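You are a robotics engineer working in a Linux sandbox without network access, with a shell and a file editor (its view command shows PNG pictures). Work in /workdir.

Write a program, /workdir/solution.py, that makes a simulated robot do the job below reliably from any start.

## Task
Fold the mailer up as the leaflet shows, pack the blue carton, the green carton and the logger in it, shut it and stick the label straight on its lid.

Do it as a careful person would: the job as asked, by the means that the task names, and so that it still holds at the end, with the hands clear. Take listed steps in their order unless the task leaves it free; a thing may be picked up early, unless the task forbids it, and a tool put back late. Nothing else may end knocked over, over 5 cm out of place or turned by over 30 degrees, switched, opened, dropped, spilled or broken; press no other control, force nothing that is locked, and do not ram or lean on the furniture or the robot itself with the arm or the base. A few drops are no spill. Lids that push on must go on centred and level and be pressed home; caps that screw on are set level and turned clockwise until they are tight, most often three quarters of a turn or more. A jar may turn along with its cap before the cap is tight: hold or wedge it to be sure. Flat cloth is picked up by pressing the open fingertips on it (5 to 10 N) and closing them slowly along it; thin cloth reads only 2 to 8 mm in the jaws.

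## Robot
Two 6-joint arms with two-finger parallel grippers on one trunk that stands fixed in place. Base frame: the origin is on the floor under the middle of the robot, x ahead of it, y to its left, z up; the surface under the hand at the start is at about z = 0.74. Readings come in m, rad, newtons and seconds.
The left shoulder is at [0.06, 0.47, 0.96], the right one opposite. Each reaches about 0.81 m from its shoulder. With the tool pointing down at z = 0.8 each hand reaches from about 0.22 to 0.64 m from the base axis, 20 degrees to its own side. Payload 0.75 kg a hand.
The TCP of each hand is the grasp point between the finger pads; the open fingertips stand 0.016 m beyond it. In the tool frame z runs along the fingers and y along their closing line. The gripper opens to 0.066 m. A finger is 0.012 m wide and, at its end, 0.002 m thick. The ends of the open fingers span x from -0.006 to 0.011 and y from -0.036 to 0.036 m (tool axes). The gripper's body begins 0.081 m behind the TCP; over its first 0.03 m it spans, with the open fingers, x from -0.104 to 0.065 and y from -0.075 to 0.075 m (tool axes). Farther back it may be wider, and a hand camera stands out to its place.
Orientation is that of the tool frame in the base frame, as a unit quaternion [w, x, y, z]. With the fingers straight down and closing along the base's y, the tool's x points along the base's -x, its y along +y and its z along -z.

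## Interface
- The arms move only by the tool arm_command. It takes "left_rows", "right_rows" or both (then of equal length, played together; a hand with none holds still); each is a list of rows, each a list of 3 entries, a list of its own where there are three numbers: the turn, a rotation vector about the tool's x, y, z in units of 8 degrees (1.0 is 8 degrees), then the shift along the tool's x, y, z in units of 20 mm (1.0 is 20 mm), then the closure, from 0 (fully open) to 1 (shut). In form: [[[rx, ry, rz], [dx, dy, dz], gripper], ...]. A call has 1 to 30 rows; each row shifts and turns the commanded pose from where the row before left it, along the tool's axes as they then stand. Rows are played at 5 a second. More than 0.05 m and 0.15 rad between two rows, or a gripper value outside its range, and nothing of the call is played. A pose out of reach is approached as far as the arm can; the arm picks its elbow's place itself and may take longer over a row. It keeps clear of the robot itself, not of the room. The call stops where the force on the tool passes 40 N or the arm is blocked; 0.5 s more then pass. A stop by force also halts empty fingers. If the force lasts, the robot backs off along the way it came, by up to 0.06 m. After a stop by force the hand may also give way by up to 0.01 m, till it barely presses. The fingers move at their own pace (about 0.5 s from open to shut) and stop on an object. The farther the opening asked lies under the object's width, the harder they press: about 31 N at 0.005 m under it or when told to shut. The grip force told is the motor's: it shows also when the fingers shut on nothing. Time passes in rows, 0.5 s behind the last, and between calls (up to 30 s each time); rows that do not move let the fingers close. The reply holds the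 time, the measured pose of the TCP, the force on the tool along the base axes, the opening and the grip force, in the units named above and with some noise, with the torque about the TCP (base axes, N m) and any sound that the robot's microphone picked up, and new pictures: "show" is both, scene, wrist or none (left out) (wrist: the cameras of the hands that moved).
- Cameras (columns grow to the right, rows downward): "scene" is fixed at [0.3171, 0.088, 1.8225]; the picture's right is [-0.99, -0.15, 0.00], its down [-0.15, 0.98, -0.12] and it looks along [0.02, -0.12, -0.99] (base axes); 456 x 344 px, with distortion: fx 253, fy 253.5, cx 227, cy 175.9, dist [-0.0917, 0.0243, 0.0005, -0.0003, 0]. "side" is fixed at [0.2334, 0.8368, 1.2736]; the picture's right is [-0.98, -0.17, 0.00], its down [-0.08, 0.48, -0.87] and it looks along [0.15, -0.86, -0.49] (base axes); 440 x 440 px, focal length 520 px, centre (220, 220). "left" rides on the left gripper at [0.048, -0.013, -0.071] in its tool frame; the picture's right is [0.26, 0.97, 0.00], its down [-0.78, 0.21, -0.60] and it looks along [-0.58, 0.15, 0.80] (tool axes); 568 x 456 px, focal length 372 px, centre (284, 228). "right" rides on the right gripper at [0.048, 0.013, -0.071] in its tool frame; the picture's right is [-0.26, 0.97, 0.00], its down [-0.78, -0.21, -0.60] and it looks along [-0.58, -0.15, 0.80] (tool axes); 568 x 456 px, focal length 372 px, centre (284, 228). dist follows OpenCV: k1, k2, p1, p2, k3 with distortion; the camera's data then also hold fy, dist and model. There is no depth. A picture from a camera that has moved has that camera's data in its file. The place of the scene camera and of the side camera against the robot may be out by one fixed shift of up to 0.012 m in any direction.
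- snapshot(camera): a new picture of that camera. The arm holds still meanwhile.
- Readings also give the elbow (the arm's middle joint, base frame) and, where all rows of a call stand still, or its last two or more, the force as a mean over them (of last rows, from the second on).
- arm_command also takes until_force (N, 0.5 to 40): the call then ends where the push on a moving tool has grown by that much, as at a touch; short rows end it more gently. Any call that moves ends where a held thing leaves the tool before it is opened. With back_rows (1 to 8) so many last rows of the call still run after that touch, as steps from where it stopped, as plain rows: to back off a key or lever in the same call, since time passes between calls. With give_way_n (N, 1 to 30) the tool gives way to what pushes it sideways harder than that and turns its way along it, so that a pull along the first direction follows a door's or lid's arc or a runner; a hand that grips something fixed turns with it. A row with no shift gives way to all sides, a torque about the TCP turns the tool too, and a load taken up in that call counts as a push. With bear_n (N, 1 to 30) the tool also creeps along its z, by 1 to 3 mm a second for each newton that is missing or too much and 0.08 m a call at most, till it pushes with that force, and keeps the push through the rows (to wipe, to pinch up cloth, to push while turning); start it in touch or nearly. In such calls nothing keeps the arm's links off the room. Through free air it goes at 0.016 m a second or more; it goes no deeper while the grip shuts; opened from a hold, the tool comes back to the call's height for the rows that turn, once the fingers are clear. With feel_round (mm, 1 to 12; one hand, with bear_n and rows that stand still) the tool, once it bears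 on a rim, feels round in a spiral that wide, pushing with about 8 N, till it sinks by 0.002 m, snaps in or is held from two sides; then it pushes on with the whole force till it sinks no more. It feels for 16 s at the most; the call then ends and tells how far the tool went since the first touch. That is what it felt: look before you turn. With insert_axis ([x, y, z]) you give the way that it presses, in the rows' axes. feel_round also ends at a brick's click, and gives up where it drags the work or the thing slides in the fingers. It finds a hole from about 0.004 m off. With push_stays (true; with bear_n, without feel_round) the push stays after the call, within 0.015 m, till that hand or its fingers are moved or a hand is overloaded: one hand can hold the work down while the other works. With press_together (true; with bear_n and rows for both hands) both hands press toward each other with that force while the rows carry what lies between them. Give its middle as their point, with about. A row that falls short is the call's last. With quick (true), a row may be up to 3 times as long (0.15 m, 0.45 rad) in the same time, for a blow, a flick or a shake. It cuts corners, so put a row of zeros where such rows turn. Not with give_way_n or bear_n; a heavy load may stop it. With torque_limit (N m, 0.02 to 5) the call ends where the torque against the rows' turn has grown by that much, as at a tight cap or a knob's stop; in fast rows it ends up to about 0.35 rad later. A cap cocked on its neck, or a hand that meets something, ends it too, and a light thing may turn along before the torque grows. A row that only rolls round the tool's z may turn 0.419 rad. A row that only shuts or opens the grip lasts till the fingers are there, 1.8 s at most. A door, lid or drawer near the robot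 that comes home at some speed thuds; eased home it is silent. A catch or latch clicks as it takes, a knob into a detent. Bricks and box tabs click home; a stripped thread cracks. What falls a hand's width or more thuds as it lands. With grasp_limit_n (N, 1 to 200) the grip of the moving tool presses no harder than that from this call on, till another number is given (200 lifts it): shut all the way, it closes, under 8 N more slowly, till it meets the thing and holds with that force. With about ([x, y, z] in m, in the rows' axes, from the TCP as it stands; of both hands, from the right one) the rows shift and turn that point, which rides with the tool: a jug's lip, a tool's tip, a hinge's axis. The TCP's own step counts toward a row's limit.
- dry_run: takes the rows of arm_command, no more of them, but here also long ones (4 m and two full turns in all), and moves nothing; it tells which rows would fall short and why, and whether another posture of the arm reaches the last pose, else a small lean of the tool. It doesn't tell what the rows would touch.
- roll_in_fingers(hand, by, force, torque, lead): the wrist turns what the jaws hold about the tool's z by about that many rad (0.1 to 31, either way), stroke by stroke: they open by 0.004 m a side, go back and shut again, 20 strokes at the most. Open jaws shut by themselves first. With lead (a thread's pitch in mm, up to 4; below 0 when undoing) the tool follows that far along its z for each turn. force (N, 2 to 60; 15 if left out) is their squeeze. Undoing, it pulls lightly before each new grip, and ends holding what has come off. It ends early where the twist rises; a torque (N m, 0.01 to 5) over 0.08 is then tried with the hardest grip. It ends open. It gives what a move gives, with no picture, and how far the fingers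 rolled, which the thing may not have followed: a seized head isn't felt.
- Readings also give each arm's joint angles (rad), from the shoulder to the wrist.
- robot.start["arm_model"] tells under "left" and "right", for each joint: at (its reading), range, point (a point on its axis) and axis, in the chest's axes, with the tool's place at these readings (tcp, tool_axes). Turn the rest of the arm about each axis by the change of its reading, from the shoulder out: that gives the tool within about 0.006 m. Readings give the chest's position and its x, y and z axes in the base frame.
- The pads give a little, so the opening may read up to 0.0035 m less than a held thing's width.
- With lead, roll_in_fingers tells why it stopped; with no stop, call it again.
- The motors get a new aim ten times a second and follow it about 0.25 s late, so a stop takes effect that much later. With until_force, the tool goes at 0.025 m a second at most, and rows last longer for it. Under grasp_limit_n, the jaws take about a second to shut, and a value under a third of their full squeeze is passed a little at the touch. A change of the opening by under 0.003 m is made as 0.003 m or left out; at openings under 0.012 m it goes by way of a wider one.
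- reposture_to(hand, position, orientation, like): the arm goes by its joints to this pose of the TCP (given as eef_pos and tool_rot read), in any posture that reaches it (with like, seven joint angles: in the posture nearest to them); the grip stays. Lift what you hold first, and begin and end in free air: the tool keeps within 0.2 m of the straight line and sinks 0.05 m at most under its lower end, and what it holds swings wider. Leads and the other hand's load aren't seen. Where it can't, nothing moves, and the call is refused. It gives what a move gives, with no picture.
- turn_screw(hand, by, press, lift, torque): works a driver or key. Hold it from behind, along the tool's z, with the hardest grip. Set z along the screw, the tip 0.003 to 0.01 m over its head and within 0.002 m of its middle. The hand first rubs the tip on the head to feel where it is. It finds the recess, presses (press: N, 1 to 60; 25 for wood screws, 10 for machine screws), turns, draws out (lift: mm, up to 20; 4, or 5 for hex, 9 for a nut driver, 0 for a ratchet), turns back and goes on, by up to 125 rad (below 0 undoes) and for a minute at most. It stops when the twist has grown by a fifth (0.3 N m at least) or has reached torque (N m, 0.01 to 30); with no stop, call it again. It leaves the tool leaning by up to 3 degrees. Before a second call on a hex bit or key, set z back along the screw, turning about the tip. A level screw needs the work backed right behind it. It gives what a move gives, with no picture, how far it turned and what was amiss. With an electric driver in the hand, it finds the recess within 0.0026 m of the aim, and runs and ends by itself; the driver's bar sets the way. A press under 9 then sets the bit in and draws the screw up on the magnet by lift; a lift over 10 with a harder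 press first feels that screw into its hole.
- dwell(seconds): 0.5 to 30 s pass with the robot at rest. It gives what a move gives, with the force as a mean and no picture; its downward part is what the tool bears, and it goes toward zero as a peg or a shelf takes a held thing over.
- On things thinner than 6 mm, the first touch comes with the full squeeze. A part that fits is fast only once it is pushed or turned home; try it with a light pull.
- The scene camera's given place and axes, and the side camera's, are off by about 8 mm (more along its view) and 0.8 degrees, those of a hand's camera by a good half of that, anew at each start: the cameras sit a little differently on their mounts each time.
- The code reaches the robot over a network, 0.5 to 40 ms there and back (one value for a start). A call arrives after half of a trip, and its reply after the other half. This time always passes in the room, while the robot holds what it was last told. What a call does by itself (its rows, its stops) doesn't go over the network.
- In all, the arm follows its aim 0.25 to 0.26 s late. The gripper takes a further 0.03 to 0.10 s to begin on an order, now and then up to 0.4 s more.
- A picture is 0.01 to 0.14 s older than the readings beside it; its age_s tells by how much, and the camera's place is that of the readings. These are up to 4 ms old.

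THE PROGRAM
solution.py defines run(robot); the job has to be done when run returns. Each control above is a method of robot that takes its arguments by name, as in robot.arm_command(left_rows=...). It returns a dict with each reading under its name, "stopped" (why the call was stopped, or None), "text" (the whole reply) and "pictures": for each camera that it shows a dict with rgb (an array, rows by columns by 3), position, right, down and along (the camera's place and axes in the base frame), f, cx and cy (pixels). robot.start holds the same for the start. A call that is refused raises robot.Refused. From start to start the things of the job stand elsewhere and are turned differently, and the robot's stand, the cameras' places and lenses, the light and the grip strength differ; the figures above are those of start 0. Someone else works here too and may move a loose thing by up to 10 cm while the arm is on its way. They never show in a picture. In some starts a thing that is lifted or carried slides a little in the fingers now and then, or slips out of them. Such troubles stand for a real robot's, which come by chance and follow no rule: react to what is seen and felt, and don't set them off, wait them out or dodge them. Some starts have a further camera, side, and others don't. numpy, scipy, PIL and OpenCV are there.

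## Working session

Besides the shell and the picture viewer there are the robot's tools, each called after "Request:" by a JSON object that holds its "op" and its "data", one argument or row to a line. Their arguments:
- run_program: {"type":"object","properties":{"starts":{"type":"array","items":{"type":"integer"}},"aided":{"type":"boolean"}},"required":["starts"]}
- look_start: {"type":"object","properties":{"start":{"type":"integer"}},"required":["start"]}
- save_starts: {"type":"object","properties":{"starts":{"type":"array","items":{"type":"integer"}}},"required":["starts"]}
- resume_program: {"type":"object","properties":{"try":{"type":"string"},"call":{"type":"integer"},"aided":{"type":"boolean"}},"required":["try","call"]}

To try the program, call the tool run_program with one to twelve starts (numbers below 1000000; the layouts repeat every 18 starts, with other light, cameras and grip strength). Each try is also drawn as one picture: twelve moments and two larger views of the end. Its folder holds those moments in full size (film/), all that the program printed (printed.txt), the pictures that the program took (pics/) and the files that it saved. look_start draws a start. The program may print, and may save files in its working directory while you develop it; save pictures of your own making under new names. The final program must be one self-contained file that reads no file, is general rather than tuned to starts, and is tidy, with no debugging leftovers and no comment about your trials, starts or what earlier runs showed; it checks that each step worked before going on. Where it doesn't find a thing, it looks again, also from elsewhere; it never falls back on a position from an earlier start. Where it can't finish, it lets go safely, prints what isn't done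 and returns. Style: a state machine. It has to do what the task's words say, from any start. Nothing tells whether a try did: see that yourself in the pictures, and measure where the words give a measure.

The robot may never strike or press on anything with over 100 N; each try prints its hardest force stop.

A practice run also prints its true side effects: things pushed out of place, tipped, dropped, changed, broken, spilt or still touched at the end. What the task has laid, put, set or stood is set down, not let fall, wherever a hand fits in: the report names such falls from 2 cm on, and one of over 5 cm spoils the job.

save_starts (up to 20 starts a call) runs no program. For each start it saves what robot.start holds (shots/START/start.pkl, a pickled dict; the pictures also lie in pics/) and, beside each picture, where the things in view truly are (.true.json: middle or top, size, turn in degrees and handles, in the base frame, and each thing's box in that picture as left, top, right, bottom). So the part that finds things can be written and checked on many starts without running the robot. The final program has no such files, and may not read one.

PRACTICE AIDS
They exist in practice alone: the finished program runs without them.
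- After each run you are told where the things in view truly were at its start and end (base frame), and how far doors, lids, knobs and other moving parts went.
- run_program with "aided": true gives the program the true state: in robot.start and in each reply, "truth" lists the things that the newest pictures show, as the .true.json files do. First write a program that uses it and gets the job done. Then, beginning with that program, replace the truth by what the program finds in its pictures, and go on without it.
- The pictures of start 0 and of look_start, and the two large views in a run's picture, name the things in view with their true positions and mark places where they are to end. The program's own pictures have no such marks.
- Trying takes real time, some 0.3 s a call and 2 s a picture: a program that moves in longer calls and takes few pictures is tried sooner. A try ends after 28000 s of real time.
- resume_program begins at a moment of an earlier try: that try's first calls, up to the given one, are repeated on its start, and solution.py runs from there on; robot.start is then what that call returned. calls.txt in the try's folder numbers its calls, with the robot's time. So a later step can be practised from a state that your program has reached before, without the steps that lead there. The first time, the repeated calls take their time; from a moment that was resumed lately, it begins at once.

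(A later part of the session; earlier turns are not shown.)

```bash
cd /workdir; cat dev/p4_plan.py; sed -n 1,260p dev/p5_job.py
```

```text
# ---------------------------------------------------------------- planning

def reach_to(hand, at, tilt, opening=0.0, finger=0, push=(0, 0, 0)):
    """A hand's pose in a thing's frame, from millimetres, degrees and newtons.

    at is the place of one fingertip (finger 1 or -1) or of the middle between them (0). tilt is the lean to
    the hand's own side, the lean toward the robot, the spin about the fingers and, if any, a further swing
    toward the robot. v counts toward the hand's own side, so the same numbers serve both hands.
    """
    mirror = np.diag([1.0, SIDE[hand], 1.0])
    outward, back, spin, swing = (*tilt, 0)[:4]
    R = mirror @ rot(Y, -swing) @ rot(X, -outward) @ rot(Y, -back) @ DOWN @ rot(Z, spin) @ mirror
    tip = mm(2.3, SIDE[hand] * finger * (opening / 2 + 1), TIP * 1000)
    return Pose(mirror @ mm(*at) - R @ tip, R, opening / 1000, mirror @ push)


def placed(pose, place):
    """A pose in the frame of a thing at that place, given in the base frame."""
    R = rot(Z, place[2])
    return Pose(origin(place) + R @ pose.p, R @ pose.R, pose.opening, R @ pose.push)


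def shifted(pose, *shift):
    return Pose(pose.p + mm(*shift), pose.R, pose.opening)


def turned(pose, point, turn):
    return Pose(point + turn @ (pose.p - point), turn @ pose.R, pose.opening, turn @ pose.push)


def hand_points(opening):
    """Points on the fingers, the gripper's body and its two cameras, in the tool frame."""
    def grid(xs, ys, zs):
        return np.stack(np.meshgrid(xs, ys, zs), -1).reshape(-1, 3)

    half = opening * 500
    fingers = [grid(xs, (-half - thick, half + thick), z)
               for xs, thick, z in (((-3, 8), 2, 16), ((-14, 13), 16, -14), ((-26, 20), 32, -50))]
    return np.vstack(fingers + [grid((-35, 20), np.linspace(-75, 75, 7), (-81, -108, -135)),
                                grid((-108, -70), (-25, 25), (-84, -135)), grid(65, (-28, 28), (-71, -111)),
                                grid((-35, 35), (-35, 35), (-180, -230))]) / 1000


class Room:
    """What stands round the mailer: how far a point is from it, and where on the table a step fits in."""

    def __init__(self, arms, taken, label):
        cells = table_cells()
        tall = taken & (np.linalg.norm(cells[..., :2] - label[:2], axis=-1) < 0.14)
        self.arms = arms
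        self.layers = [(TABLE + height, CELL * cv2.distanceTransform((~mask).astype(np.uint8), cv2.DIST_L2, 5))
                       for height, mask in ((0.042, taken), (0.078, tall), (0.13, taken & (cells[..., 0] > 0.62)))]

    def gap(self, points, cells=True):
        shape = np.array(self.layers[0][1].shape)
        i, j = np.moveaxis(np.clip(np.round((points[..., :2] - FIRST_CELL) / CELL).astype(int), 0, shape - 1), -1, 0)
        stand = np.maximum(points[..., 0] - 0.19, points[..., 2] - 0.84)
        return np.min([stand] + [np.maximum(distance[i, j], points[..., 2] - top) for top, distance in self.layers if cells], 0)

    def cost(self, poses, places, angles=None, cells=True):
        """For each place, how badly the hands' poses and the mailer fit there: 0 is at ease, 1 is at a limit."""
        places = np.atleast_2d(places)
        turns = Rotation.from_rotvec(np.radians(places[:, 2:]) * Z).as_matrix()
        shifts = np.column_stack([places[:, :2], np.full(len(places), TABLE)])[:, None]

        def spread(points):
            return points @ turns.transpose(0, 2, 1) + shifts

        points = np.vstack([hand_points(pose.opening) @ pose.R.T + pose.p for _, pose in poses])
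        points = points[points[:, 2] < 0.15]
        points = points[np.unique(np.round(points / 0.008), axis=0, return_index=True)[1]]
        costs = [np.full(len(places), -0.4), (0.02 - self.gap(spread(points), cells).min(1, initial=1)) / 0.015]
        if angles is not None:
            costs.append((0.018 - self.gap(spread(folded(angles)[::3])).min(1)) / 0.014)
        for hand, arm in self.arms.items():
            own = [pose for name, pose in poses if name == hand]
            if own:
                p, R = np.array([pose.p for pose in own]), np.array([pose.R for pose in own])
                costs.append(arm.strain(spread(p), turns[:, None] @ R).max(1))
        return np.max(costs, 0)

    def choose(self, rehearsals, place, angles, later=()):
        """Which of the rehearsed acts to do, and where: in this place if one fits, else in the nearest that fits well.

        A place where the later poses fit too is preferred.
        """
        def costs(places):
            own = np.array([self.cost(poses, places, angles) for poses in rehearsals])
            return own + 0.4 * np.clip(self.cost(later, places) + 0.2, 0, 1.6) if later else own

        here = costs(place)[:, 0] + 10 * (place[0] < 0.31)
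        if here.min() < 0.6:
            return here.argmin(), place
        places = np.stack(np.meshgrid(np.arange(0.32, 0.47, 0.01), np.arange(-0.1, 0.17, 0.01), np.arange(-40, 41, 10)), -1).reshape(-1, 3)
        there = np.hstack([costs(part) for part in np.array_split(places, 16)])
        if here.min() < there.min() + 0.25:
            return here.argmin(), place
        way = np.linalg.norm((places - place) / [0.1, 0.1, 60], axis=1)
        k, i = np.unravel_index(np.argmin(4 * there + 0.4 * way + np.abs(places[:, 2]) / 60), there.shape)
        return k, places[i]


# ---------------------------------------------------------------- handling

class Hands(Body):
    """Moves in the mailer's frame, one hand holding it down; they can be rehearsed to choose its place."""

    def __init__(self, robot):
        super().__init__(robot)
        self.place = self.room = self.holder = self.rehearsed = None
        self.angles = {name: 0.0 for name in BLANK if name != 'floor'}

    def rolled(self, hand):
        return self.angles[hand + ' outer'] > 80 and self.angles[hand + ' top'] + self.angles[hand + ' inner'] > 165

    def rehearse(self, act):
        self.rehearsed = []
        act()
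        poses, self.rehearsed, self.holder = self.rehearsed, None, None
        return poses

    def drive(self, ways, **options):
        if not self.move(ways, **options):
            raise Setback('a move was stopped')

    def go(self, hand, way, counter=0.7, **options):
        """Take a hand through poses in the mailer's frame, while the holding hand pushes back."""
        if self.rehearsed is not None:
            self.rehearsed += [(hand, pose) for pose in way]
            return
        ways = {hand: way}
        if self.holder and self.holder[0] != hand:
            other, held = self.holder
            if any(pose.push[:2].any() for pose in way) or self.arms[other].push[:2].any():
                ways[other] = [held._replace(push=held.push - counter * pose.push * [1, 1, 0]) for pose in way]
        self.drive({name: [placed(pose, self.place) for pose in poses] for name, poses in ways.items()}, **options)

    def work(self, hand, way, step=0.006, **options):
        self.go(hand, way, touching=True, step=step, **options)

    def fly(self, goals):
        """Over everything on the table to poses in the base frame."""
        height = max(0.92, TABLE + folded(self.angles)[:, 2].max() + 0.05)
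        if not self.travel(goals, height):
            raise Setback('a move was stopped')

    def hover(self, goals):
        """To poses over the mailer, and a last look at it from there."""
        if self.rehearsed is not None:
            self.rehearsed += goals.items()
            return
        self.fly({hand: placed(goals[hand], self.place) if hand in goals else aside(hand) for hand in HANDS})
        self.confirm(goals)

    def hold(self, hand, pose, force=16):
        self.go(hand, [shifted(pose, 0, 0, 11)])
        pressing = pose._replace(push=pose.push - force * Z)
        self.work(hand, [shifted(pose, 0, 0, 0), pressing], step=0.004)
        self.keep(hand, pressing)

    def keep(self, hand, pressing):
        self.holder = (hand, pressing)
        self.arms[hand].planted = self.rehearsed is None

    def release(self):
        (hand, held), self.holder = self.holder, None
        self.arms[hand].planted = False
        clear = shifted(held, 0, 0, 12)
        self.work(hand, [shifted(held, 0, 0, 0), clear, clear._replace(p=clear.p - 0.07 * clear.R[:, 2])], step=0.025)

    def wait(self, seconds=6):
        """A bent crease takes its set within a few seconds."""
        if self.rehearsed is None:
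            self.take(self.robot.dwell(seconds=seconds))

    def fingertip(self, hand, finger=0):
        """Where a fingertip is, in the terms of reach_to."""
        arm = self.arms[hand]
        p, R = arm.pose()
        tip = p + R @ mm(2.3, SIDE[hand] * finger * (arm.width * 500 + 1), TIP * 1000)
        return 1000 * (tip - origin(self.place)) @ rot(Z, self.place[2]) * [1, SIDE[hand], 1]

    def feel(self, hand, finger):
        return 0 if self.rehearsed is not None else self.fingertip(hand, finger)[2]

    def gauge(self, hand, low, high, trouble):
        """The opening in millimetres, which must lie within the bounds."""
        width = (low + high) / 2 if self.rehearsed is not None else self.arms[hand].width * 1000
        if not low <= width <= high:
            raise Setback(trouble)
        return width

    def back_off(self):
        """Ease off, open the jaws a little and draw both hands back along their fingers."""
        self.holder = None
        ways = {}
        for hand, arm in self.arms.items():
            arm.planted = False
            p, R = arm.pose()
            eased = Pose(p, R, min(OPEN, arm.width + 0.012))
            clear = eased._replace(p=arm.raised(p - 0.04 * R[:, 2], R, p[2] + 0.07)) if p[2] < 0.95 else eased
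            ways[hand] = [eased] * 3 + [clear]
        self.move(ways, touching=True, step=0.015, grasp_limit_n=200)

    def bring(self, acts, later=None):
        """Choose one of the acts, and move the mailer to where that is within reach and clear of the other things."""
        for _ in range(4):
            k, goal = self.room.choose([self.rehearse(act) for act in acts], self.place, self.angles,
                                       self.rehearse(later) if later else ())
            if goal is self.place:
                break
            (self.drag if self.angles['front'] > 55 and self.angles['lid'] < 60 else self.slide)(goal)
            self.inspect()
        return acts[k]

    def easiest(self, choices, goal):
        """Of several sets of poses, the one that fits best both here and at the goal."""
        return min(choices, key=lambda poses: self.room.cost(list(poses.items()), [self.place, goal]).max())

    def slide(self, goal):
        """Press on the flat blank, or on the shut mailer's side walls, with both hands and slide it."""
        shut = self.angles['lid'] >= 60
        spots = [(0, 91, 59)] if shut else [(u, v, 3.3) for u in (50, 80, 20, 110, 150) for v in (80, 100, 120) if u < 110 or v < 120]
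        poses = self.easiest([{hand: reach_to(hand, spot, (22, 5, 0)) for hand in HANDS} for spot in spots], goal)
        self.hover({hand: shifted(pose, 0, 0, 80) for hand, pose in poses.items()})
        start, force = self.place, 9

        def at(hand, t, height=0, push=NO_PUSH):
            return placed(shifted(poses[hand], 0, 0, height), start + (goal - start) * t)._replace(push=push)

        self.drive({hand: [at(hand, 0, 11)] for hand in HANDS})
        self.drive({hand: [at(hand, 0), at(hand, 0, 0, -force * Z)] for hand in HANDS}, step=0.004, touching=True)
        ways = {hand: at(hand, 1).p - at(hand, 0).p for hand in HANDS}
        pulls = {hand: 0.3 * force * unit(way) for hand, way in ways.items()}
        for t in [*np.linspace(0, 1, 2 + int(max(map(np.linalg.norm, ways.values())) / 0.012))[1:], 1]:
            self.drive({hand: [at(hand, t, 0, pulls[hand] - force * Z)] for hand in HANDS}, step=0.005, touching=True)
            for hand, arm in self.arms.items():
                pull = (pulls[hand] + 0.5 * arm.burden()) * [1, 1, 0]
                pulls[hand] = pull * min(1, 0.7 * force / np.linalg.norm(pull))
        self.place = goal
        self.drive({hand: [at(hand, 1, 0, -force * Z), at(hand, 1), at(hand, 1, 70)] for hand in HANDS}, touching=True)

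    def drag(self, goal):
        """Pinch the front wall and lead the mailer by it."""
        c, s = cos_sin(self.angles['front'])
        low = 39 if all(map(self.rolled, HANDS)) else 33

        def grip(hand, out=0, opening=30, lift=0):
            at = (-54 - (low + out) * c, 45, 1.4 + (low + out) * s + lift)
            return reach_to(hand, at, (8, (90 - self.angles['front']) / 2, 90), opening)

        hand, = self.easiest([{hand: grip(hand)} for hand in HANDS], goal)
        self.hover({hand: grip(hand, 55)})
        self.go(hand, [grip(hand)], step=0.012)
        self.work(hand, [grip(hand, 0, 0)], rest=3)
        self.gauge(hand, 0.7, 6, 'the front wall is not between the fingers')
        self.drive({hand: [placed(grip(hand, 0, 0, 1.5), self.place + (goal - self.place) * t) for t in np.linspace(0, 1, 5)]},
                   step=0.01, rest=2)
        self.place = goal
        self.work(hand, [grip(hand, 0, 0), grip(hand)], rest=2)
        self.go(hand, [grip(hand, 60)])


def aside(hand):
    """Drawn back over the robot's own stand, out of the scene camera's way."""
    return placed(reach_to(hand, (145, 235, 250), (0, 0, 80), 66), (0, 0, 0))


def lid_point(lid, along, tuck=0, beyond=0, off=0):
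    """(u, z) of a point on the lid, or beyond its far crease on the tuck flap, and off its outer face."""
    c, s = cos_sin(lid)
    point = np.array([54 - along * s, 56.3 + along * c])
    c, s = cos_sin(lid + tuck)
    return point + beyond * np.array([-s, c]) + off * np.array([c, s])


class Folding(Hands):
    """The acts that fold the mailer."""

    def pry(self, edge, outward, top, force, hand):
        """Plant one finger on the card, close the other on its edge and tip the hand, so that the panel stays raised."""
        spin, finger = (0, -1) if outward[1] else (90, -outward[0])
        at = (*(np.array(edge) - 61 * np.array(outward)), 2.5)

        def pose(lean, width=66, order=66, press=18, lift=0):
            return reach_to(hand, np.add(at, lift * Z), (lean * outward[1], -lean * outward[0], spin), width, finger,
                            (0, 0, -press))._replace(opening=order / 1000)

        self.hover({hand: pose(0, press=0, lift=75)})
        self.go(hand, [pose(5.5, press=0, lift=14)])
        self.work(hand, [pose(5.5, press=press, lift=3.7) for press in (0, 12)], step=0.004)
        table = self.feel(hand, -finger)
        self.work(hand, [pose(5.5, press=0, lift=6), pose(0, press=0, lift=4), pose(0, press=0), pose(0, press=12)], step=0.004)
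        skim = np.degrees(np.clip(self.feel(hand, finger) - table, 2, 3.4) / 68) - 0.3     # the free fingertip just clears the table
        level = skim - 0.3
        self.work(hand, [pose(level)], rest=1)
        level += np.clip(skim - np.degrees((self.feel(hand, finger) - self.feel(hand, -finger)) / 68), -0.5, 0.5)
        self.work(hand, [pose(level), pose(level, 63, 60), pose(level, 60.5, 52)], rest=4, grasp_limit_n=force)
        width = self.gauge(hand, 55, 65, 'the finger missed the edge')
        way = [pose(level - t, width - 7 * (1 - cos_sin(t)[0]), 46) for t in (1, 2, 3, 4, 7, top / 2, top)]
        self.work(hand, way, turn=0.04, rest=15)
        eased = way[-1]._replace(push=way[-1].push / 2)
        opened = eased._replace(opening=OPEN)
        self.work(hand, [eased, opened], rest=1)
        self.work(hand, [shifted(opened, 0, 0, 0), shifted(opened, 0, 0, 70)], step=0.025, grasp_limit_n=200)

    def raise_front(self, hand):
        """Sweep the pried front wall up and past upright with a finger's pad."""
        other, start = OTHER[hand], np.clip(self.angles['front'], 12, 70)
        holder = reach_to(other, (20, 58, 3), (0, 0, 0), 66)

        def pad(u, z, push=(0, 0, 0)):
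            return reach_to(hand, (u, 70, z), (25, 7, 90), 66, -1, push)

        def on_edge(angle):
            c, s = cos_sin(angle)
            return pad(-51 - 54.8 * c, 7 + 54.8 * max(0, s - 0.34) * (0.9 if angle < 50 else 0.8), (5, 0, 2 * (angle > 25)))

        def on_face(angle):
            c, s = cos_sin(angle)
            return pad(-54 - 40 * c - 1.4 * s, 1.4 + 40 * s - 1.4 * c + 3 * (angle > 100), (3 * s, 0, 3 * c))

        self.hover({hand: pad(-118, 90), other: shifted(holder, 0, 0, 100)})
        self.hold(other, holder)
        self.go(hand, [pad(-118, 40), pad(-116, 7)])
        self.work(hand, [shifted(on_edge(start), 0, 0, 0)] + [on_edge(a) for a in (start, 32, 42, 55) if a >= start], step=0.004)
        self.work(hand, [on_face(a) for a in (70, 80, 90, 100, 110, 118, 125, 131, 137)])
        self.wait()
        self.go(hand, [pad(-54, 45), pad(-78, 45), pad(-82, 100)])
        self.release()

    def raise_back(self, hand):
        """Carry the lid over by the side edge of its tuck flap; the back wall goes with it."""
        other, start = OTHER[hand], self.angles['back']

        def edge(angle, out=0, push=0):
            radius, v, lean, swing = (np.interp(angle, (0, 8, 25, 60, 90, 120, 142), row) for row in (
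                (186, 186, 184, 182, 176, 170, 165), (74, 66, 54, 52, 52, 52, 52),
                (42, 50, 62, 62, 58, 45, 35), (0, 0, 0, -8, -15, -18, -20)))
            c, s = cos_sin(angle)
            return reach_to(hand, (54 + radius * c, v + out, 1.4 + radius * s), (lean, 0, 0, swing), 66, 1, (0, -push, 0))

        def sweep(*angles):
            self.work(hand, [edge(a, push=np.interp(a, (8, 30), (2, 0))) for a in angles], step=0.015)

        def under(v, z, push=(0, 0, 0)):
            return reach_to(hand, (240, v, z), (42, 0, 0), 66, 1, push)

        beside = reach_to(other, (-10, 185, 3), (10, 0, -90), 66)
        if start < 25:
            floor = reach_to(other, (-5, 30, 3), (15, 0, -90), 30)
            self.hover({hand: under(92, 90), other: shifted(floor, 0, 0, 110)})
            self.hold(other, floor)
            self.go(hand, [under(92, 10)])
            self.work(hand, [under(90, 2), under(90, 1, (0, 0, -3))], step=0.002)
            z = np.clip(self.feel(hand, 1), -1.5, 4) + 1
            self.work(hand, [under(90, z), under(74, z), under(74, z, (0, -2, 0))], step=0.004)
            sweep(4, 8, 16, 25, 36, 48, 60, 70, 78)
            self.wait(4)
            sweep(66, 54, 42, 30)
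            self.release()
            self.go(other, [shifted(floor, 0, 20 * SIDE[other], 110), shifted(beside, 0, 0, 110)])
```

```bash
cd /workdir; sed -n 260,460p dev/p5_job.py
```

```text
            self.go(other, [shifted(floor, 0, 20 * SIDE[other], 110), shifted(beside, 0, 0, 110)])
        else:
            self.hover({hand: shifted(edge(start - 12, 110), 0, 0, 40), other: shifted(beside, 0, 0, 110)})
            self.go(hand, [edge(start - 12, 70), edge(start - 12)])
        self.hold(other, beside)
        sweep(*(a for a in (40, 50, 60, 70, 80, 90, 100, 110, 120, 130, 141) if a > start - 12))
        self.wait()
        sweep(130, 118, 106, 94, 82, 70, 64)
        self.go(hand, [shifted(edge(64, 138), 0, 0, 20)])
        self.release()

    def fold_ear(self, wall, hand):
        """Push an ear round past its place with a fingertip."""
        back = wall == 'back'
        sign, other = (1 if back else -1), OTHER[hand]
        c, s = cos_sin(self.angles[wall])
        inward, hinge = np.array([-sign * s, 0, c]), np.array([sign * (54 + 24 * c), 92.4, 1.4 + 24 * s])

        def finger(angle, out=0, up=0):
            c, s = cos_sin(angle)
            at = hinge + np.interp(angle, (0, 90, 150), (41, 38, 34)) * (c * Y + s * inward) + \
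                np.interp(angle, (0, 90), (2, 6)) * (s * Y - c * inward) + [0, out, up]
            if not back:
                return reach_to(hand, at, (10, np.interp(angle, (0, 60), (-6, 0)), 90), 0, 1)
            tilt = (np.interp(angle, (25, 60, 90), (30, 16, 12)), np.interp(angle, (0, 30, 60, 100), (0, 4, 12, 17)), 90)
            return reach_to(hand, at, tilt, np.interp(angle, (40, 90), (66, 30)), 1)

        first, peak = (-22, 136) if back else (-50, 132)
        holder = reach_to(other, (-7, 112, 3), (0, 19, 0), 66)
        self.hover({other: shifted(holder, 0, 0, 110), hand: finger(first, 45 if back else 10, 90)})
        self.hold(other, holder)
        self.go(hand, [finger(first, 45, 15), finger(first, 20)] if back else [finger(first, 10)])
        peak += 5 * self.attempt
        self.work(hand, [finger(a) for a in (*range(first, 30, 13), *range(30, peak - 3, 8), peak)], step=0.012)
        self.wait()
        self.work(hand, [finger(a) for a in (120, 105, 90, 75, 58)], step=0.012)
        self.go(hand, [finger(58, 30, 45), finger(58, 35, 80)])
        self.release()

    def raise_side(self, hand):
        """Slip a finger under the pried side flap and lift it."""
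        other = OTHER[hand]

        def under(v, z, push=0):
            return reach_to(hand, (-6, v, z), (32, 0, 0), 66, 1, (0, -push, 0))

        def lift(angle):
            c, s = cos_sin(angle)
            radius = np.interp(angle, (0, 20, 60, 90), (107, 106, 98, 95))
            inward, upward = np.interp(angle, (20, 50), (2, 0)), np.interp(angle, (0, 10), (0, 1.4))
            return reach_to(hand, (-6, 95.8 + radius * c + 1.4 * s, radius * s),
                            (np.interp(angle, (20, 70), (32, 22)), np.interp(angle, (20, 70), (0, 10)), 0),
                            np.interp(angle, (50, 90), (66, 35)), 1, (0, -inward * c - upward * s, upward * c - inward * s))

        holder = reach_to(other, (-10, 45, 3), (0, 3, -90), 40)
        self.hover({other: shifted(holder, 0, 0, 110), hand: under(218, 90)})
        self.hold(other, holder)
        self.go(hand, [under(218, 12)])
        self.work(hand, [under(218, 4), under(204, 4, 1)], step=0.003)
        self.work(hand, [lift(a) for a in (4, 8, 14, 20, 30, 40, 50, 60, 70, 80, 90, 96)])
        self.wait(5)
        self.go(hand, [reach_to(hand, (-6, v, z), (22, 10, 0), 35, 1)
                       for v, z in ((130, 88), (170, 70), (190, 75), (235, 85), (235, 140))], step=0.012)
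        self.release()

    def on_ears(self, hand, share, force, v, lift=0):
        """Both fingertips on the upper edges of a side's ears, with the end walls that share of the way to upright."""
        tips = []
        for sign, wall, along in ((-1, 'front', 44), (1, 'back', 35)):
            c, s = cos_sin(self.angles[wall] + (88 - self.angles[wall]) * share)
            height = 37 + (49.6 - along) * 0.596
            tips.append(np.array([sign * (54 + height * c - along * s), 1.4 + height * s + along * c]))
        (u, z), span = (tips[0] + tips[1]) / 2, tips[1] - tips[0]
        return reach_to(hand, (u, v, z + lift), (20, 0, -90, np.degrees(np.arctan2(span[1], span[0]))),
                        np.linalg.norm(span) - 2, 0, (0, -0.15 * force, -force))

    def hold_wall(self, hand, goals):
        """Hover with one hand over its finished side wall, then hold the mailer down there."""
        holder = reach_to(hand, (-20, 94, 60), (38, 0, 90), 40)
        self.hover({hand: shifted(holder, 0, 16 * SIDE[hand], 72), **goals})
        self.hold(hand, holder, 18)

    def roll_side(self, hand):
        """Stand a side wall up, roll its inner wall over the ears and pinch the two together."""
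        other = OTHER[hand]

        def outside(v, z, push=0):
            return reach_to(hand, (-16, v, z), (30, 10, 0), 52, -1, (0, -push, 0))

        def over(angle):
            c, s = cos_sin(angle)
            radius = np.interp(angle, (0, 90, 120, 160), (38, 38, 40, 43))
            v = np.interp(angle, (20, 100), (95.8, 89.2)) - radius * s + 2.4 * c
            z = np.interp(angle, (20, 100), (62, 56)) + radius * c + 2.4 * s
            lean = np.interp(angle, (70, 90, 120, 150, 160), (30, 25, 10, -4, -10))
            backing = np.interp(angle, (60, 85), (103, 98)) + max(0, -np.tan(np.radians(lean))) * (57 - z)
            opening = np.clip((backing - v) / cos_sin(lean)[0] - 2, 0, 66) if angle > 55 else 52
            push = (0, -3 * max(c, 0) - np.interp(angle, (60, 90, 130), (0, 1.5, 0)), -3 * s - np.interp(angle, (120, 150), (0, 2)))
            return reach_to(hand, (np.interp(angle, (90, 150), (-16, -9)), v, z),
                            (lean, np.interp(angle, (0, 60, 90, 120), (10, 13, 17, 24)), 0), opening, -1, push)

        def pinch(lean, width, force=0):
            c, s = cos_sin(lean)
            return reach_to(hand, (-9, 98.2 - 44 * s, 57 - 44 * c), (lean, 24, 0), width, 1, (0, 0, -force))._replace(opening=0.0)

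        if self.rolled(other):
            self.hold_wall(other, {hand: outside(190, 120)})
        else:
            self.hover({other: self.on_ears(other, 0, 0, 99, 70), hand: outside(190, 120)})
            self.go(other, [self.on_ears(other, 0, 0, 99, 8)])
            way = [self.on_ears(other, *row) for row in ((0, 3, 99), (0, 4, 86), (0.1, 10, 86), (0.4, 15, 86), (0.8, 18, 86), (1, 18, 86))]
            self.work(other, way, step=0.003)
            self.keep(other, way[-1])
        self.go(hand, [outside(190, 100), outside(185, 62)])
        self.work(hand, [outside(150, 90), outside(125, 94, 2)], step=0.008)
        self.work(hand, [over(a) for a in (0, 15, 30, 45, *range(60, 161, 10))], counter=0.6)
        self.work(hand, [pinch(-10, 12)], rest=4, turn=0.04)
        self.work(hand, [pinch(-10, 9, 12), pinch(-14, 9, 16)], rest=2, turn=0.04)
        opened = pinch(-14, 9)._replace(opening=0.03)
        self.work(hand, [pinch(-14, 9), opened], rest=2)
        self.go(hand, [opened._replace(p=opened.p - 0.07 * opened.R[:, 2])])
        self.release()

    def lock_side(self, hand):
        """Press on a rolled wall's top till its tabs click into the floor."""
        def top(z, force=0):
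            return reach_to(hand, (-12, 91, z), (10, 10, 90), 0, 0, (0, 0, -force))

        self.hover({hand: top(110)})
        self.go(hand, [top(67)])
        self.work(hand, [top(58), top(58, 22)], step=0.003, rest=2)
        self.work(hand, [top(58), top(120)], step=0.025)

    def fold_wing(self, hand):
        """Pinch a wing of the upright lid and turn it about its crease."""
        name = hand + ' wing'
        R, t = panel_poses({**self.angles, name: 0})['lid']
        hinge, axis = R @ BLANK[name][1] + t, R @ BLANK[name][2]
        lid = self.angles['back'] + self.angles['lid'] - 90

        def grip(angle, opening=0, up=0):
            u, z = lid_point(lid, 68 + up)
            return turned(reach_to(hand, (u, 113.4, z), (12, 0, 90, lid), opening), hinge, rot(axis, angle))

        start = np.clip(self.angles[name], 0, 90)
        self.hold_wall(OTHER[hand], {hand: grip(start, 40, 60)})
        self.go(hand, [grip(start, 40)], step=0.015)
        self.work(hand, [grip(start)], rest=3)
        self.gauge(hand, 0.7, 6, 'the wing is not between the fingers')
        self.work(hand, [grip(a) for a in np.linspace(start, 152 + 4 * self.attempt, 11)], step=0.025)
        self.wait()
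        self.work(hand, [grip(a) for a in (130, 115, 100, 84)] + [grip(84, 25)], step=0.025, rest=2)
        self.go(hand, [grip(84, 25, 60)])
        self.release()

    def fold_tuck(self, hand):
        """Pinch the tuck flap and bend it over, while the lid leans back to make room for the hand."""
        def grip(lid, tuck, opening=0, beyond=22, push=0):
            u, z = lid_point(lid, 105.4, tuck, beyond)
            return reach_to(hand, (u, 25, z), (18, 0, 90, lid + tuck), opening, 0, (push, 0, 0))

        lid, tuck = self.angles['back'] + self.angles['lid'] - 90, self.angles['tuck']
        self.hold_wall(OTHER[hand], {hand: grip(lid, tuck, 44, 80)})
        self.go(hand, [grip(lid, tuck, 44)], step=0.015)
        self.work(hand, [grip(lid, tuck)], rest=3)
        self.gauge(hand, 0.7, 6, 'the tuck flap is not between the fingers')
        self.work(hand, [grip(lid + (-33 - lid) * t ** 1.2, tuck + (96 - tuck) * t, push=min(4, 8 * t))
                         for t in np.linspace(0, 1, 7)[1:]], step=0.012)
        self.wait()
        self.work(hand, [grip(-25, 80), grip(-12, 54), grip(-12, 54, 25)], step=0.015, rest=2)
        self.go(hand, [grip(-12, 54, 25, 75)])
        self.release()

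    def shut_lid(self, hand):
        """Lead the lid down with a finger on the tuck flap, squeeze the flap in behind the front wall, and press the lid home."""
        def astride(lid, tuck, on_tuck=0, on_lid=0, squeeze=True, off=0):
            near, far = lid_point(lid, 105.4, tuck, 33, 1.4 + off), lid_point(lid, 80, off=1.4)
            span = far - near
            push = -on_tuck * np.array(cos_sin(lid + tuck)) - on_lid * np.array(cos_sin(lid))
            swing, opening = (np.degrees(np.arctan2(span[1], span[0])), np.linalg.norm(span) - 2) if squeeze else (0, 55)
            return reach_to(hand, (near[0], 25, near[1]), (10, 0, 90, swing), opening, -1, (push[0], 0, push[1]))

        def on_lid(lid, swing, force, off=0):
            (u, z), (c, s) = lid_point(lid, 80, off=1.4 + off), cos_sin(lid)
            return reach_to(hand, (u, 25, z), (10, 0, 90, swing), 50, 1, (-force * c, 0, -force * s))

        lid, tuck = self.angles['back'] + self.angles['lid'] - 90, np.clip(self.angles['tuck'], 45, 80)
        self.hold_wall(OTHER[hand], {hand: astride(lid, tuck, squeeze=False, off=35)})
        self.go(hand, [astride(lid, tuck, squeeze=False, off=8)])
        self.work(hand, [astride(lid + (52 - lid) * t, tuck + (max(tuck, 66) - tuck) * t, 3, squeeze=False)
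                         for t in np.linspace(0.2, 1, 5)], step=0.007)
        self.work(hand, [astride(*row) for row in ((52, 72, 4), (52, 80, 5), (52, 90, 5, 1), (53, 102, 6, 2), (55, 114, 6, 3),
                                                   (59, 114, 6, 3), (63, 113, 6, 3), (68, 110, 6, 3))], step=0.005, rest=2)
        self.work(hand, [on_lid(*row) for row in ((68, 38, 3), (68, 10, 3), (75, 5, 4), (83, 0, 4), (90, 0, 5), (91, 0, 8))], step=0.005)
        self.wait()
        self.work(hand, [on_lid(90, 0, 0), on_lid(90, 0, 0, 80)], step=0.02)
        self.release()
```

```bash
cd /workdir; cat dev/p6_run.py dev/devjob2.py
```

```text
# ---------------------------------------------------------------- packing and labelling

ITEMS = {'blue carton': (92, 44, 30), 'green carton': (82, 40, 20), 'logger': (70, 36, 18)}
BERTHS = {'blue carton': (36, 36), 'green carton': (-30, 0), 'logger': (-46, -39)}     # v where set in, v where left
LABEL = (90, 60)
LABEL_AT = (1.3, -20, 57.7)
STIFF, BITE, PINCH = 30, 12.5, 74      # the label's end that stays straight, how much of it the pads take, and their pitch

Thing = namedtuple('Thing', 'p R')


def relative(thing, to):
    return Thing((thing.p - to.p) @ to.R, to.R.T @ thing.R)


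def carrying(held, p, R, opening=0.0):
    """The hand's pose that brings a held thing to a position, in millimetres, and an orientation."""
    R = R @ held.R.T
    return Pose(mm(*p) - R @ held.p, R, opening / 1000)


def pinch_label(label, opening, ahead=0, up=0):
    """The hand astride the label's free end; as it closes, the far fingertip skims the label and the near pad lifts the end."""
    pads = rot(Y, PINCH)
    R = frame(pads @ X, -pads @ Z)
    past = np.hypot(opening, BITE) - STIFF
    c, s = cos_sin(PINCH - np.degrees(np.arctan2(opening, BITE)) if past < 0 else 0)
    far = mm(min(5, STIFF - LABEL[0] / 2 + past * c) + ahead, 0, 1.5 - past * s + up)
    return Pose(label.p + label.R @ (far - R @ mm(2.3, -opening / 2, TIP * 1000)), label.R @ R, opening / 1000)


class Packing(Folding):
    """The acts that fill and label the mailer."""

    def watch(self, hand, at, distance):
        """A pose in the mailer's frame from which the hand's camera looks at a point from the side."""
        R = reach_to(hand, at, (28, -16, 92)).R
        mount = self.arms[hand].mount
        return Pose(mm(*at) - R @ (mount[0] @ unit([0, -0.25, 1]) * distance + mount[1]), R, OPEN)

    def nudge(self, name, item, by):
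        """Press on an item and slide it away from the robot's stand."""
        hand = 'left'
        tools = [rot(Y, 8) @ frame(-Z, way) for way in (Y, -Y)]
        R = min(tools, key=lambda R: self.arms[hand].strain(item.p, R))

        def top(ahead, lift, push=NO_PUSH):
            return Pose(item.p + ahead * X + mm(0, 0, ITEMS[name][2] / 2 + lift) - R @ mm(2.3, 0, TIP * 1000), R, 0.02, push)

        self.fly({hand: top(0, 70)})
        self.drive({hand: [top(0, 10)]}, step=0.012)
        self.drive({hand: [top(0, 0), top(0, 0, -7 * Z), top(by, 0, 3 * X - 7 * Z), top(by, 0), top(by, 70)]}, step=0.004, touching=True)

    def fetch(self, name, held):
        hand, width = 'left', ITEMS[name][1]

        def cramped(pose):
            return 0.008 - self.room.gap(hand_points(pose.opening) @ pose.R.T + pose.p, False).min()

        def grip(item, lift, opening):
            return carrying(held, 1000 * item.p + lift * Z, item.R @ rot(Z, half), opening)

        item, settled = self.find_item(name), False
        for _ in range(5):
            costs = {}
            for half in (0, 180):
                pose = grip(item, 0, width + 18)
                costs[half] = max(0, self.arms[hand].strain(pose.p, pose.R)) + 20 * max(0, cramped(pose))
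            half = min(costs, key=costs.get)
            lack = cramped(grip(item, 0, width + 18))
            if settled and lack <= 0:
                break
            if settled:
                self.nudge(name, item, lack + 0.012)
            self.fly({hand: grip(item, 85, 66)})
            item, before = self.sight_item(name, item), item
            settled = np.linalg.norm(item.p - before.p) < 0.012
        else:
            raise Setback(f'the {name} cannot be gripped where it lies')
        self.drive({hand: [grip(item, 30, width + 18)]})
        self.drive({hand: [grip(item, 0, width + 18)]}, step=0.006)
        self.drive({hand: [grip(item, 0, 0)]}, touching=True, rest=3)
        self.gauge(hand, width - 5, width + 2, f'the {name} is not between the fingers')
        self.drive({hand: [grip(item, 30, 0)]}, step=0.01)

    def pack(self, name):
        """Carry an item over, lower it to the floor, push its neighbours on with the finger's back and let go."""
        hand, (_, width, height), (first, last) = 'left', ITEMS[name], BERTHS[name]
        depth = 11 if height < 25 else 13
        held = relative(Thing(np.zeros(3), np.eye(3)), reach_to(hand, (0, 0, height / 2 - depth), (0, 15, 180)))

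        def at(v, lift, opening=0, u=1.5):
            return carrying(held, (u, v, CARD * 1000 + height / 2 + lift), np.eye(3), opening)

        if self.rehearsed is None:
            self.fetch(name, held)
        self.hover({hand: at(first, 95, u=-20), 'right': self.watch('right', (0, -20, 40), 0.38)})
        self.go(hand, [at(first, 72)], step=0.012)
        self.gauge(hand, width - 5, width + 2, f'the {name} has slipped out of the fingers')
        if self.rehearsed is None:
            held = self.sight_held(name, held)
        self.go(hand, [at(first, 66), at(first, 24)], step=0.008)
        self.work(hand, [at(first, 9), at(min(first + 6, last), 3), at(last, 2), at(last, -0.5)], step=0.003)
        self.work(hand, [at(last, 0), at(last, 0, width + 5)], rest=3)
        self.go(hand, [at(last, 55, width + 5, -4), at(last, 105, width + 5, -22)])

    def peel_label(self):
        """Pinch the label's free end and draw it off the feeder."""
        hand, ahead = 'right', 1.5 + 1.5 * self.attempt
        self.fly({hand: pinch_label(self.label, 66, 0, 85)})
        self.sight_label()
        self.drive({hand: [pinch_label(self.label, 66, 0, 45)]}, step=0.012)
        self.sight_label()
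        pinch = partial(pinch_label, self.label)
        self.drive({hand: [pinch(66, ahead, 12), pinch(66, ahead, 6), pinch(66, ahead)]}, step=0.008)
        self.drive({hand: [pinch(opening, ahead) for opening in range(60, -1, -4)]}, touching=True, rest=4)
        self.drive({hand: [pinch(0, 0, up) for up in (10, 25, 50, 105)]}, step=0.006, touching=True)

    def stick_label(self):
        """Set the label's far edge on the lid, lay the rest down, and draw the finger out from under it."""
        hand, other, pitch = 'right', 'left', 48
        (u, v, z), limp = LABEL_AT, LABEL[0] - STIFF
        tool = frame(rot(Y, pitch) @ X, -Z)
        hanging = tool.T @ rot(Y, pitch + 6)
        held = Thing(mm(2.3, 0, TIP * 1000 + STIFF - BITE) + hanging @ mm(limp, 0, 0), hanging)

        def edge(lift, ahead=0, opening=0):
            at = np.array([u + LABEL[0] / 2 + ahead, v, z + lift]) - opening / 2 * tool[:, 1]
            return carrying(held, at, tool @ hanging, opening)

        def laid(height, back=0, opening=0):
            c, s = cos_sin(pitch + 6)
            return edge(height - limp * s, limp * c - np.sqrt((limp - 0.6) ** 2 - height ** 2) - back, opening)

        def press(lift):
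            return reach_to(other, (u + 28, v, z + lift), (42, -18, 60), 0)

        if self.rehearsed is None:
            self.peel_label()
        self.hover({hand: edge(30), other: self.watch(other, (u + 20, v, z + 15), 0.27)})
        for lift in (9, 5):
            if self.rehearsed is None:
                held = self.sight_held_label(held)
            self.go(hand, [edge(lift)], step=0.006)
        self.work(hand, [edge(0)] + [laid(height) for height in (42, 34, 25, 16, 8, 1)], step=0.002)
        self.go(other, [press(60)])
        self.hold(other, press(0), 8)
        self.work(hand, [laid(1, 0, 14)], rest=2)
        self.work(hand, [laid(0, 28, 14)], step=0.003)
        self.go(hand, [shifted(laid(0, 33, 14), 0, 0, 50)])
        self.release()

    def smooth_label(self, hand):
        """Press the label down all over."""
        u, v, z = LABEL_AT

        def dab(across, opening, lift, force=0):
            return reach_to(hand, (u, SIDE[hand] * (v + across), z + 1 + lift), (22, 0, 90), opening, 0, (0, 0, -force))

        self.hover({hand: dab(0, 12, 60)})
        for across, opening in ((0, 12), (0, 64), (-19, 64), (-19, 12), (19, 12), (19, 64)):
            self.go(hand, [dab(across, opening, 8)], rest=1)
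            self.work(hand, [dab(across, opening, *row) for row in ((0, 0), (0, 7), (0, 7), (0, 0), (8, 0))], step=0.004)
        self.go(hand, [dab(19, 64, 60)])


# ---------------------------------------------------------------- the job

State = namedtuple('State', 'name acts done tries later', defaults=[None])
SURVEY = ((60, 90, 0.30, (0, 0, 0)), (30, 110, 0.24, (10, -20, -35)), (70, 60, 0.30, (18, -8, 80)),
          (40, 60, 0.25, (45, -25, 0)), (20, 100, 0.24, (5, -20, 115)))


class Job(Packing):
    """The states of the job, and the looking that tells whether each is reached."""

    def __init__(self, robot):
        super().__init__(robot)
        self.attempt, self.things, self.finished = 0, {}, set()

    def aim_camera(self, hand, target, distance, tilt):
        arm = self.arms[hand]
        R = reach_to(hand, (0, 0, 0), tilt).R
        p = target - R @ (arm.mount[0] @ unit([0, -0.2, 1]) * distance + arm.mount[1])
        return Pose(arm.raised(p, R, 0.86), R, OPEN)

    def view(self, hand, distance=0.36):
        outward = 70 if self.angles[hand + ' outer'] < 60 else 25
        target = placed(reach_to(hand, (20, outward, 20), (0, 0, 0)), self.place).p
        return self.aim_camera(hand, target, distance, (11, 5, 65))

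    def survey(self):
        """Find the blank, calibrate the arms and the cameras on it, and map what stands round it."""
        first = [dict(prepare(self.robot.start['pictures'][name]), name=name) for name in self.fixed]
        self.fly({hand: aside(hand) for hand in HANDS})
        pictures = [self.look(name) for name in self.fixed]
        place, share = find_flat_blank(pictures[0])
        for hand in HANDS:
            for u, v, distance, tilt in SURVEY:
                target = placed(reach_to(hand, (u, v, -16), (0, 0, 0)), place).p
                self.fly({hand: self.aim_camera(hand, target, distance, tilt)})
                pictures.append(self.look(hand))
            self.fly({hand: aside(hand)})
        self.place = calibrate(self, pictures, place)
        for picture in first + pictures:
            picture['pose'] = self.fixed.get(picture['name']) or self.arms[picture['name']].camera(picture['q'])
        self.find_label()
        self.room = Room(self.arms, find_taken(first + pictures), self.label.p)

    def inspect(self):
        self.fly({hand: self.view(hand) for hand in HANDS})
        self.measure([self.look(name) for name in (*HANDS, 'scene')])

    def confirm(self, hands):
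        self.measure([self.look(name) for name in hands], False)

    def edge_height(self, name):
        R, t = panel_poses(self.angles)[name]
        return 1000 * (BLANK[name][3] @ R.T + t)[:, 2].max() - CARD * 500

    def states(self):
        def bent(name, least):
            return lambda: self.angles[name] >= least

        def lifted(name, least):
            return lambda: self.edge_height(name) >= least

        def once(name, acts):
            def marked(act):
                act()
                if self.rehearsed is None:
                    self.finished.add(name)
            return State(name, [partial(marked, act) for act in acts], lambda: name in self.finished, 2)

        def either(act, *arguments):
            return [partial(act, *arguments, hand) for hand in HANDS]

        states = [State(f'pry the {hand} side flap', [partial(self.pry, (0, 210.6), (0, 1), 36, 10, hand)], lifted(hand + ' inner', 7), 4)
                  for hand in HANDS]
        states += [State('pry the front wall', either(self.pry, (-108.8, 75), (-1, 0), 38, 10), bent('front', 12), 4),
                   State('raise the front wall', either(self.raise_front), bent('front', 68), 3),
                   State('pry the tuck flap', either(self.pry, (263, 40), (1, 0), 32, 11), lifted('tuck', 7), 4),
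                   State('raise the back wall', either(self.raise_back), bent('back', 68), 3)]
        states += [State(f'fold the {hand} {wall} ear in', [partial(self.fold_ear, wall, hand)], bent(f'{hand} {wall} ear', 70), 3)
                   for hand in HANDS for wall in ('back', 'front')]
        states += [State(f'raise the {hand} side wall', [partial(self.raise_side, hand)], bent(hand + ' outer', 25), 3)
                   for hand in HANDS[::-1]]
        for hand in HANDS:
            states += [State(f'roll the {hand} inner wall in', [partial(self.roll_side, hand)], partial(self.rolled, hand), 3),
                       once(f'lock the {hand} side wall', [partial(self.lock_side, hand)])]
        states += [State(f'pack the {name}', [partial(self.pack, name)], partial(self.packed, name), 4) for name in ITEMS]
        states += [State(f'fold the {hand} wing in', [partial(self.fold_wing, hand)], bent(hand + ' wing', 74), 3) for hand in HANDS]
        return states + [
            State('bend the tuck flap', either(self.fold_tuck), bent('tuck', 42), 3),
            State('shut the lid', either(self.shut_lid), lambda: self.angles['lid'] > 85 and self.angles['tuck'] > 80, 3, self.stick_label),
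            State('stick the label on', [self.stick_label], self.labelled, 4),
            once('smooth the label', either(self.smooth_label))]

    def achieve(self, state):
        """Act and look, till the state's goal is seen to hold."""
        for self.attempt in range(state.tries):
            if state.done():
                return
            try:
                self.bring(state.acts, state.later)()
            except Setback as setback:
                print(f'{state.name}: {setback}')
                self.back_off()
            self.inspect()
        if not state.done():
            raise Trouble(state.name)
import pickle, time, traceback, base64, zlib
np.set_printoptions(linewidth=200,suppress=True,precision=1)
class Spy:
    def __init__(s,robot): s.rb=robot; s.start=robot.start; s.Refused=robot.Refused; s.n=0; s.shots=0; s.truth={}; s.fresh=set(); s.note(robot.start)
    def note(s,r):
        for t in r.get('truth') or []: s.truth[t['name']]=t; s.fresh.add(t['name'])
        for l in r.get('text','').split('\n'):
            if ': [' not in l and not l.startswith(('time_s','left_gr','right_gr','left_hand','taken')) and l.strip() and 'picture' not in l and 'stops so far' not in l and 'held thing left' not in l: print('   >',s.n,l[:160])
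        return r
    def __getattr__(s,k):
        f=getattr(s.rb,k)
        def g(**kw):
            s.n+=1; s.shots+=k=='snapshot'; return s.note(f(**kw))
        return g
NAMES={'front':'front wall','back':'back wall','lid':'lid','tuck':'tuck flap'}
for _h in HANDS: NAMES.update({_h+' '+a:_h+' '+b for a,b in (('back ear','back ear'),('front ear','front ear'),('wing','lid wing'),('outer','outer wall'),('top','wall top'),('inner','inner wall'))})
def short(n): return n.replace('right ','R').replace('left ','L').replace('front ear','fe').replace('back ear','be').replace('outer','o').replace('top','t').replace('inner','i').replace('wing','w')
GAUGE=np.zeros(3)
def true_place(spy): m=spy.truth['mailer']; return np.array([*m['centre'][:2],wrap(m['yaw']+90.,180)])+GAUGE
def true_angles(spy): return {k:spy.truth['mailer '+v]['now'] for k,v in NAMES.items() if 'mailer '+v in spy.truth}
def true_thing(spy,name):
    t=spy.truth[name]; return Thing(np.array(t['centre'])+GAUGE,rot(Z,wrap(t['yaw']+90.,180) if name=='label' else t['yaw']))
CKPT=None; UNTIL=None; TRACE=False; SKIP=()
class Dev(Job):
    """logs and checkpoints"""
    log=[]; state=None; shown={}
    def look(s,name):
        p=super().look(name); p['shot']=s.robot.shots; return p
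    def record(s,kind,pictures,**more):
        keep=('name','pose','q','f','fy','cx','cy','dist','shot','position','right','down','along')
        s.log.append(dict(kind=kind,n=s.robot.n,state=s.state,attempt=s.attempt,pictures=[{k:p[k] for k in keep if k in p} for p in pictures],
            truth=dict(s.robot.truth),fresh=set(s.robot.fresh),place=s.place,angles=dict(s.angles),hands={h:(*a.pose(),a.width) for h,a in s.arms.items()},gauge=GAUGE.copy(),**more)); s.robot.fresh=set()
    def tell(s):
        a=true_angles(s.robot); ch={k:v for k,v in a.items() if abs(v-s.shown.get(k,0))>1.5}; s.shown={**s.shown,**ch}
        print(f'  [{s.robot.n}]',' '.join(f'{short(k)}={v:.0f}' for k,v in ch.items()),'|',true_place(s.robot)*[1000,1000,1],'tilt %d'%s.robot.truth['mailer']['tilt'] if s.robot.truth['mailer']['tilt'] else '')
    def inspect(s):
        super().inspect(); s.tell()
    def bring(s,acts,later=None):
        act=super().bring(acts,later)
        if len(acts)>1: print('  by',HANDS[acts.index(act)])
        return act
    def slide(s,goal): print('  slide',goal*[1000,1000,1]); super().slide(goal)
    def drag(s,goal): print('  drag',goal*[1000,1000,1]); super().drag(goal)
    def move(s,ways,**k):
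        ok=super().move(ways,**k)
        if TRACE and s.place is not None and (k.get('touching') or not ok):
            for h in ways:
                a=s.arms[h]; e=1000*(a.pose()[0]-a.last[0])@rot(Z,s.place[2])*[1,SIDE[h],1]; print('     ',s.robot.n,h[0],'tip',s.fingertip(h),'err',e,'F',a.force,'w %.1f'%(a.width*1000))
        return ok
    def save(s):
        d={k:tuple(v) if k=='label' else v for k,v in s.__dict__.items() if k not in ('robot','reply','room','arms','log')}
        pickle.dump(dict(gauge=GAUGE,n=s.robot.n,truth=s.robot.truth,d=d,arms={h:{k:tuple(v) if k=='last' else v for k,v in a.__dict__.items()} for h,a in s.arms.items()},room=s.room.layers),open(f'ck_{s.robot.n}.pkl','wb'))
    def load(s):
        c=pickle.loads(zlib.decompress(base64.b64decode(CKPT))); s.robot.n=c['n']; GAUGE[:]=c['gauge']; s.robot.truth=c['truth']; s.__dict__.update(c['d']); s.label=Thing(*s.label)
        for h,v in c['arms'].items(): a=Arm.__new__(Arm); a.__dict__.update(v); s.arms[h]=a
        s.room=Room.__new__(Room); s.room.arms=s.arms; s.room.layers=c['room']
class Aided(Dev):
    def measure(s,pictures,full=True):
        s.record('inspect' if full else 'confirm',pictures); p=true_place(s.robot)
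        if not full and np.linalg.norm((p-s.place)[:2])>0.01: s.place=p; raise Setback('the mailer has moved')
        s.place=p; s.angles.update(true_angles(s.robot))
    def find_item(s,name):
        s.fly({'left':aside('left')}); s.record('find item',[s.look('scene')],name=name); return true_thing(s.robot,name)
    def sight_item(s,name,item):
        s.record('item',[s.look('left')],name=name); return true_thing(s.robot,name)
    def sight_held(s,name,held):
        s.record('held',[s.look(h) for h in HANDS],name=name,held=tuple(held)); t=relative(true_thing(s.robot,name),Thing(*s.arms['left'].pose()))
        print('  held',name,(t.p-held.p)@held.R*1000,'tilt',s.robot.truth[name]['tilt']); return held._replace(p=t.p)
    def packed(s,name):
        t=relative(true_thing(s.robot,name),Thing(origin(s.place),rot(Z,s.place[2]))); ok=(np.abs(t.p)<[0.03,0.08,0.03]).all()
        if ok: print('  in',name,t.p*1000,'%.0f'%wrap(s.robot.truth[name]['yaw']-s.place[2],180),'tilt',s.robot.truth[name]['tilt'])
        return ok
    def find_label(s):
        if s.room: s.fly({'right':aside('right')})
        s.record('find label',[s.look('scene')]); s.label=true_thing(s.robot,'label')
    def sight_label(s):
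        s.record('label',[s.look('right')]); s.label=true_thing(s.robot,'label')
    def sight_held_label(s,held):
        s.record('held label',[s.look(h) for h in HANDS],held=tuple(held)); t=s.robot.truth['label']
        p,R=s.arms['right'].pose(); d=(np.array(t['centre'])-(p+R@(held.p-held.R@mm(45,0,0))))@rot(Z,s.place[2])*1000; print('  label off',d,t['yaw']+90-s.place[2],t['tilt'])
        if np.linalg.norm(d)>60: raise Setback('no label in hand')
        return held
    def labelled(s):
        t=relative(true_thing(s.robot,'label'),Thing(origin(s.place),rot(Z,s.place[2]))); ok=(np.abs(t.p)<[0.03,0.08,0.07]).all()
        if ok: print('  label at',t.p*1000,'%.0f'%wrap(s.robot.truth['label']['yaw']+90-s.place[2],180),s.robot.truth['label']['foot_top_z'])
        return ok
def run(robot):
    import contextlib
    with open('out.txt','w',buffering=1) as f, contextlib.redirect_stdout(f): run2(robot)
    print(''.join(open('out.txt').readlines()[-TAIL:]))
TAIL=3
def run2(robot):
    job=Aided(Spy(robot)); t0=time.time()
    try:
        if CKPT: job.load()
        else:
            job.survey(); print('survey',(job.place-true_place(job.robot))*[1000,1000,1],job.place*[1000,1000,1]); GAUGE[:2]=(job.place-true_place(job.robot))[:2]; job.inspect()
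        states=job.states(); names=[s.name for s in states]
        for state in states[names.index(job.state) if job.state else 0:]:
            job.state=state.name; job.save(); print(job.robot.n,state.name)
            if state.name==UNTIL: break
            if state.name not in SKIP: job.achieve(state)
        else: job.labelled()
    except Exception: print(traceback.format_exc()[-500:])
    pickle.dump(job.log,open('log.pkl','wb')); print('calls',job.robot.n,'real %.0f s'%(time.time()-t0))
PEEK=()
def _peek(s,hand,way,**k):
    Job.work(s,hand,way,**k)
    if s.rehearsed is None and s.state and s.state.startswith(PEEK):
        for c in ('scene',*HANDS): s.look(c)
        a=true_angles(s.robot); m=s.robot.truth['mailer']
        print('     ',s.robot.n,hand[0],' '.join(f'{short(k)}={a[k]:.0f}' for k in a if 'wing' not in k and k not in ('lid','tuck')),'|',(true_place(s.robot)-s.place)*[1000,1000,1],m['tilt'],
              *[f'{h[0]}{s.fingertip(h)}{1000*(s.arms[h].pose()[0]-s.arms[h].aimed()[0])@rot(Z,s.place[2])*[1,SIDE[h],1]} w{s.arms[h].width*1000:.0f}' for h in HANDS])
Dev.work=_peek
```

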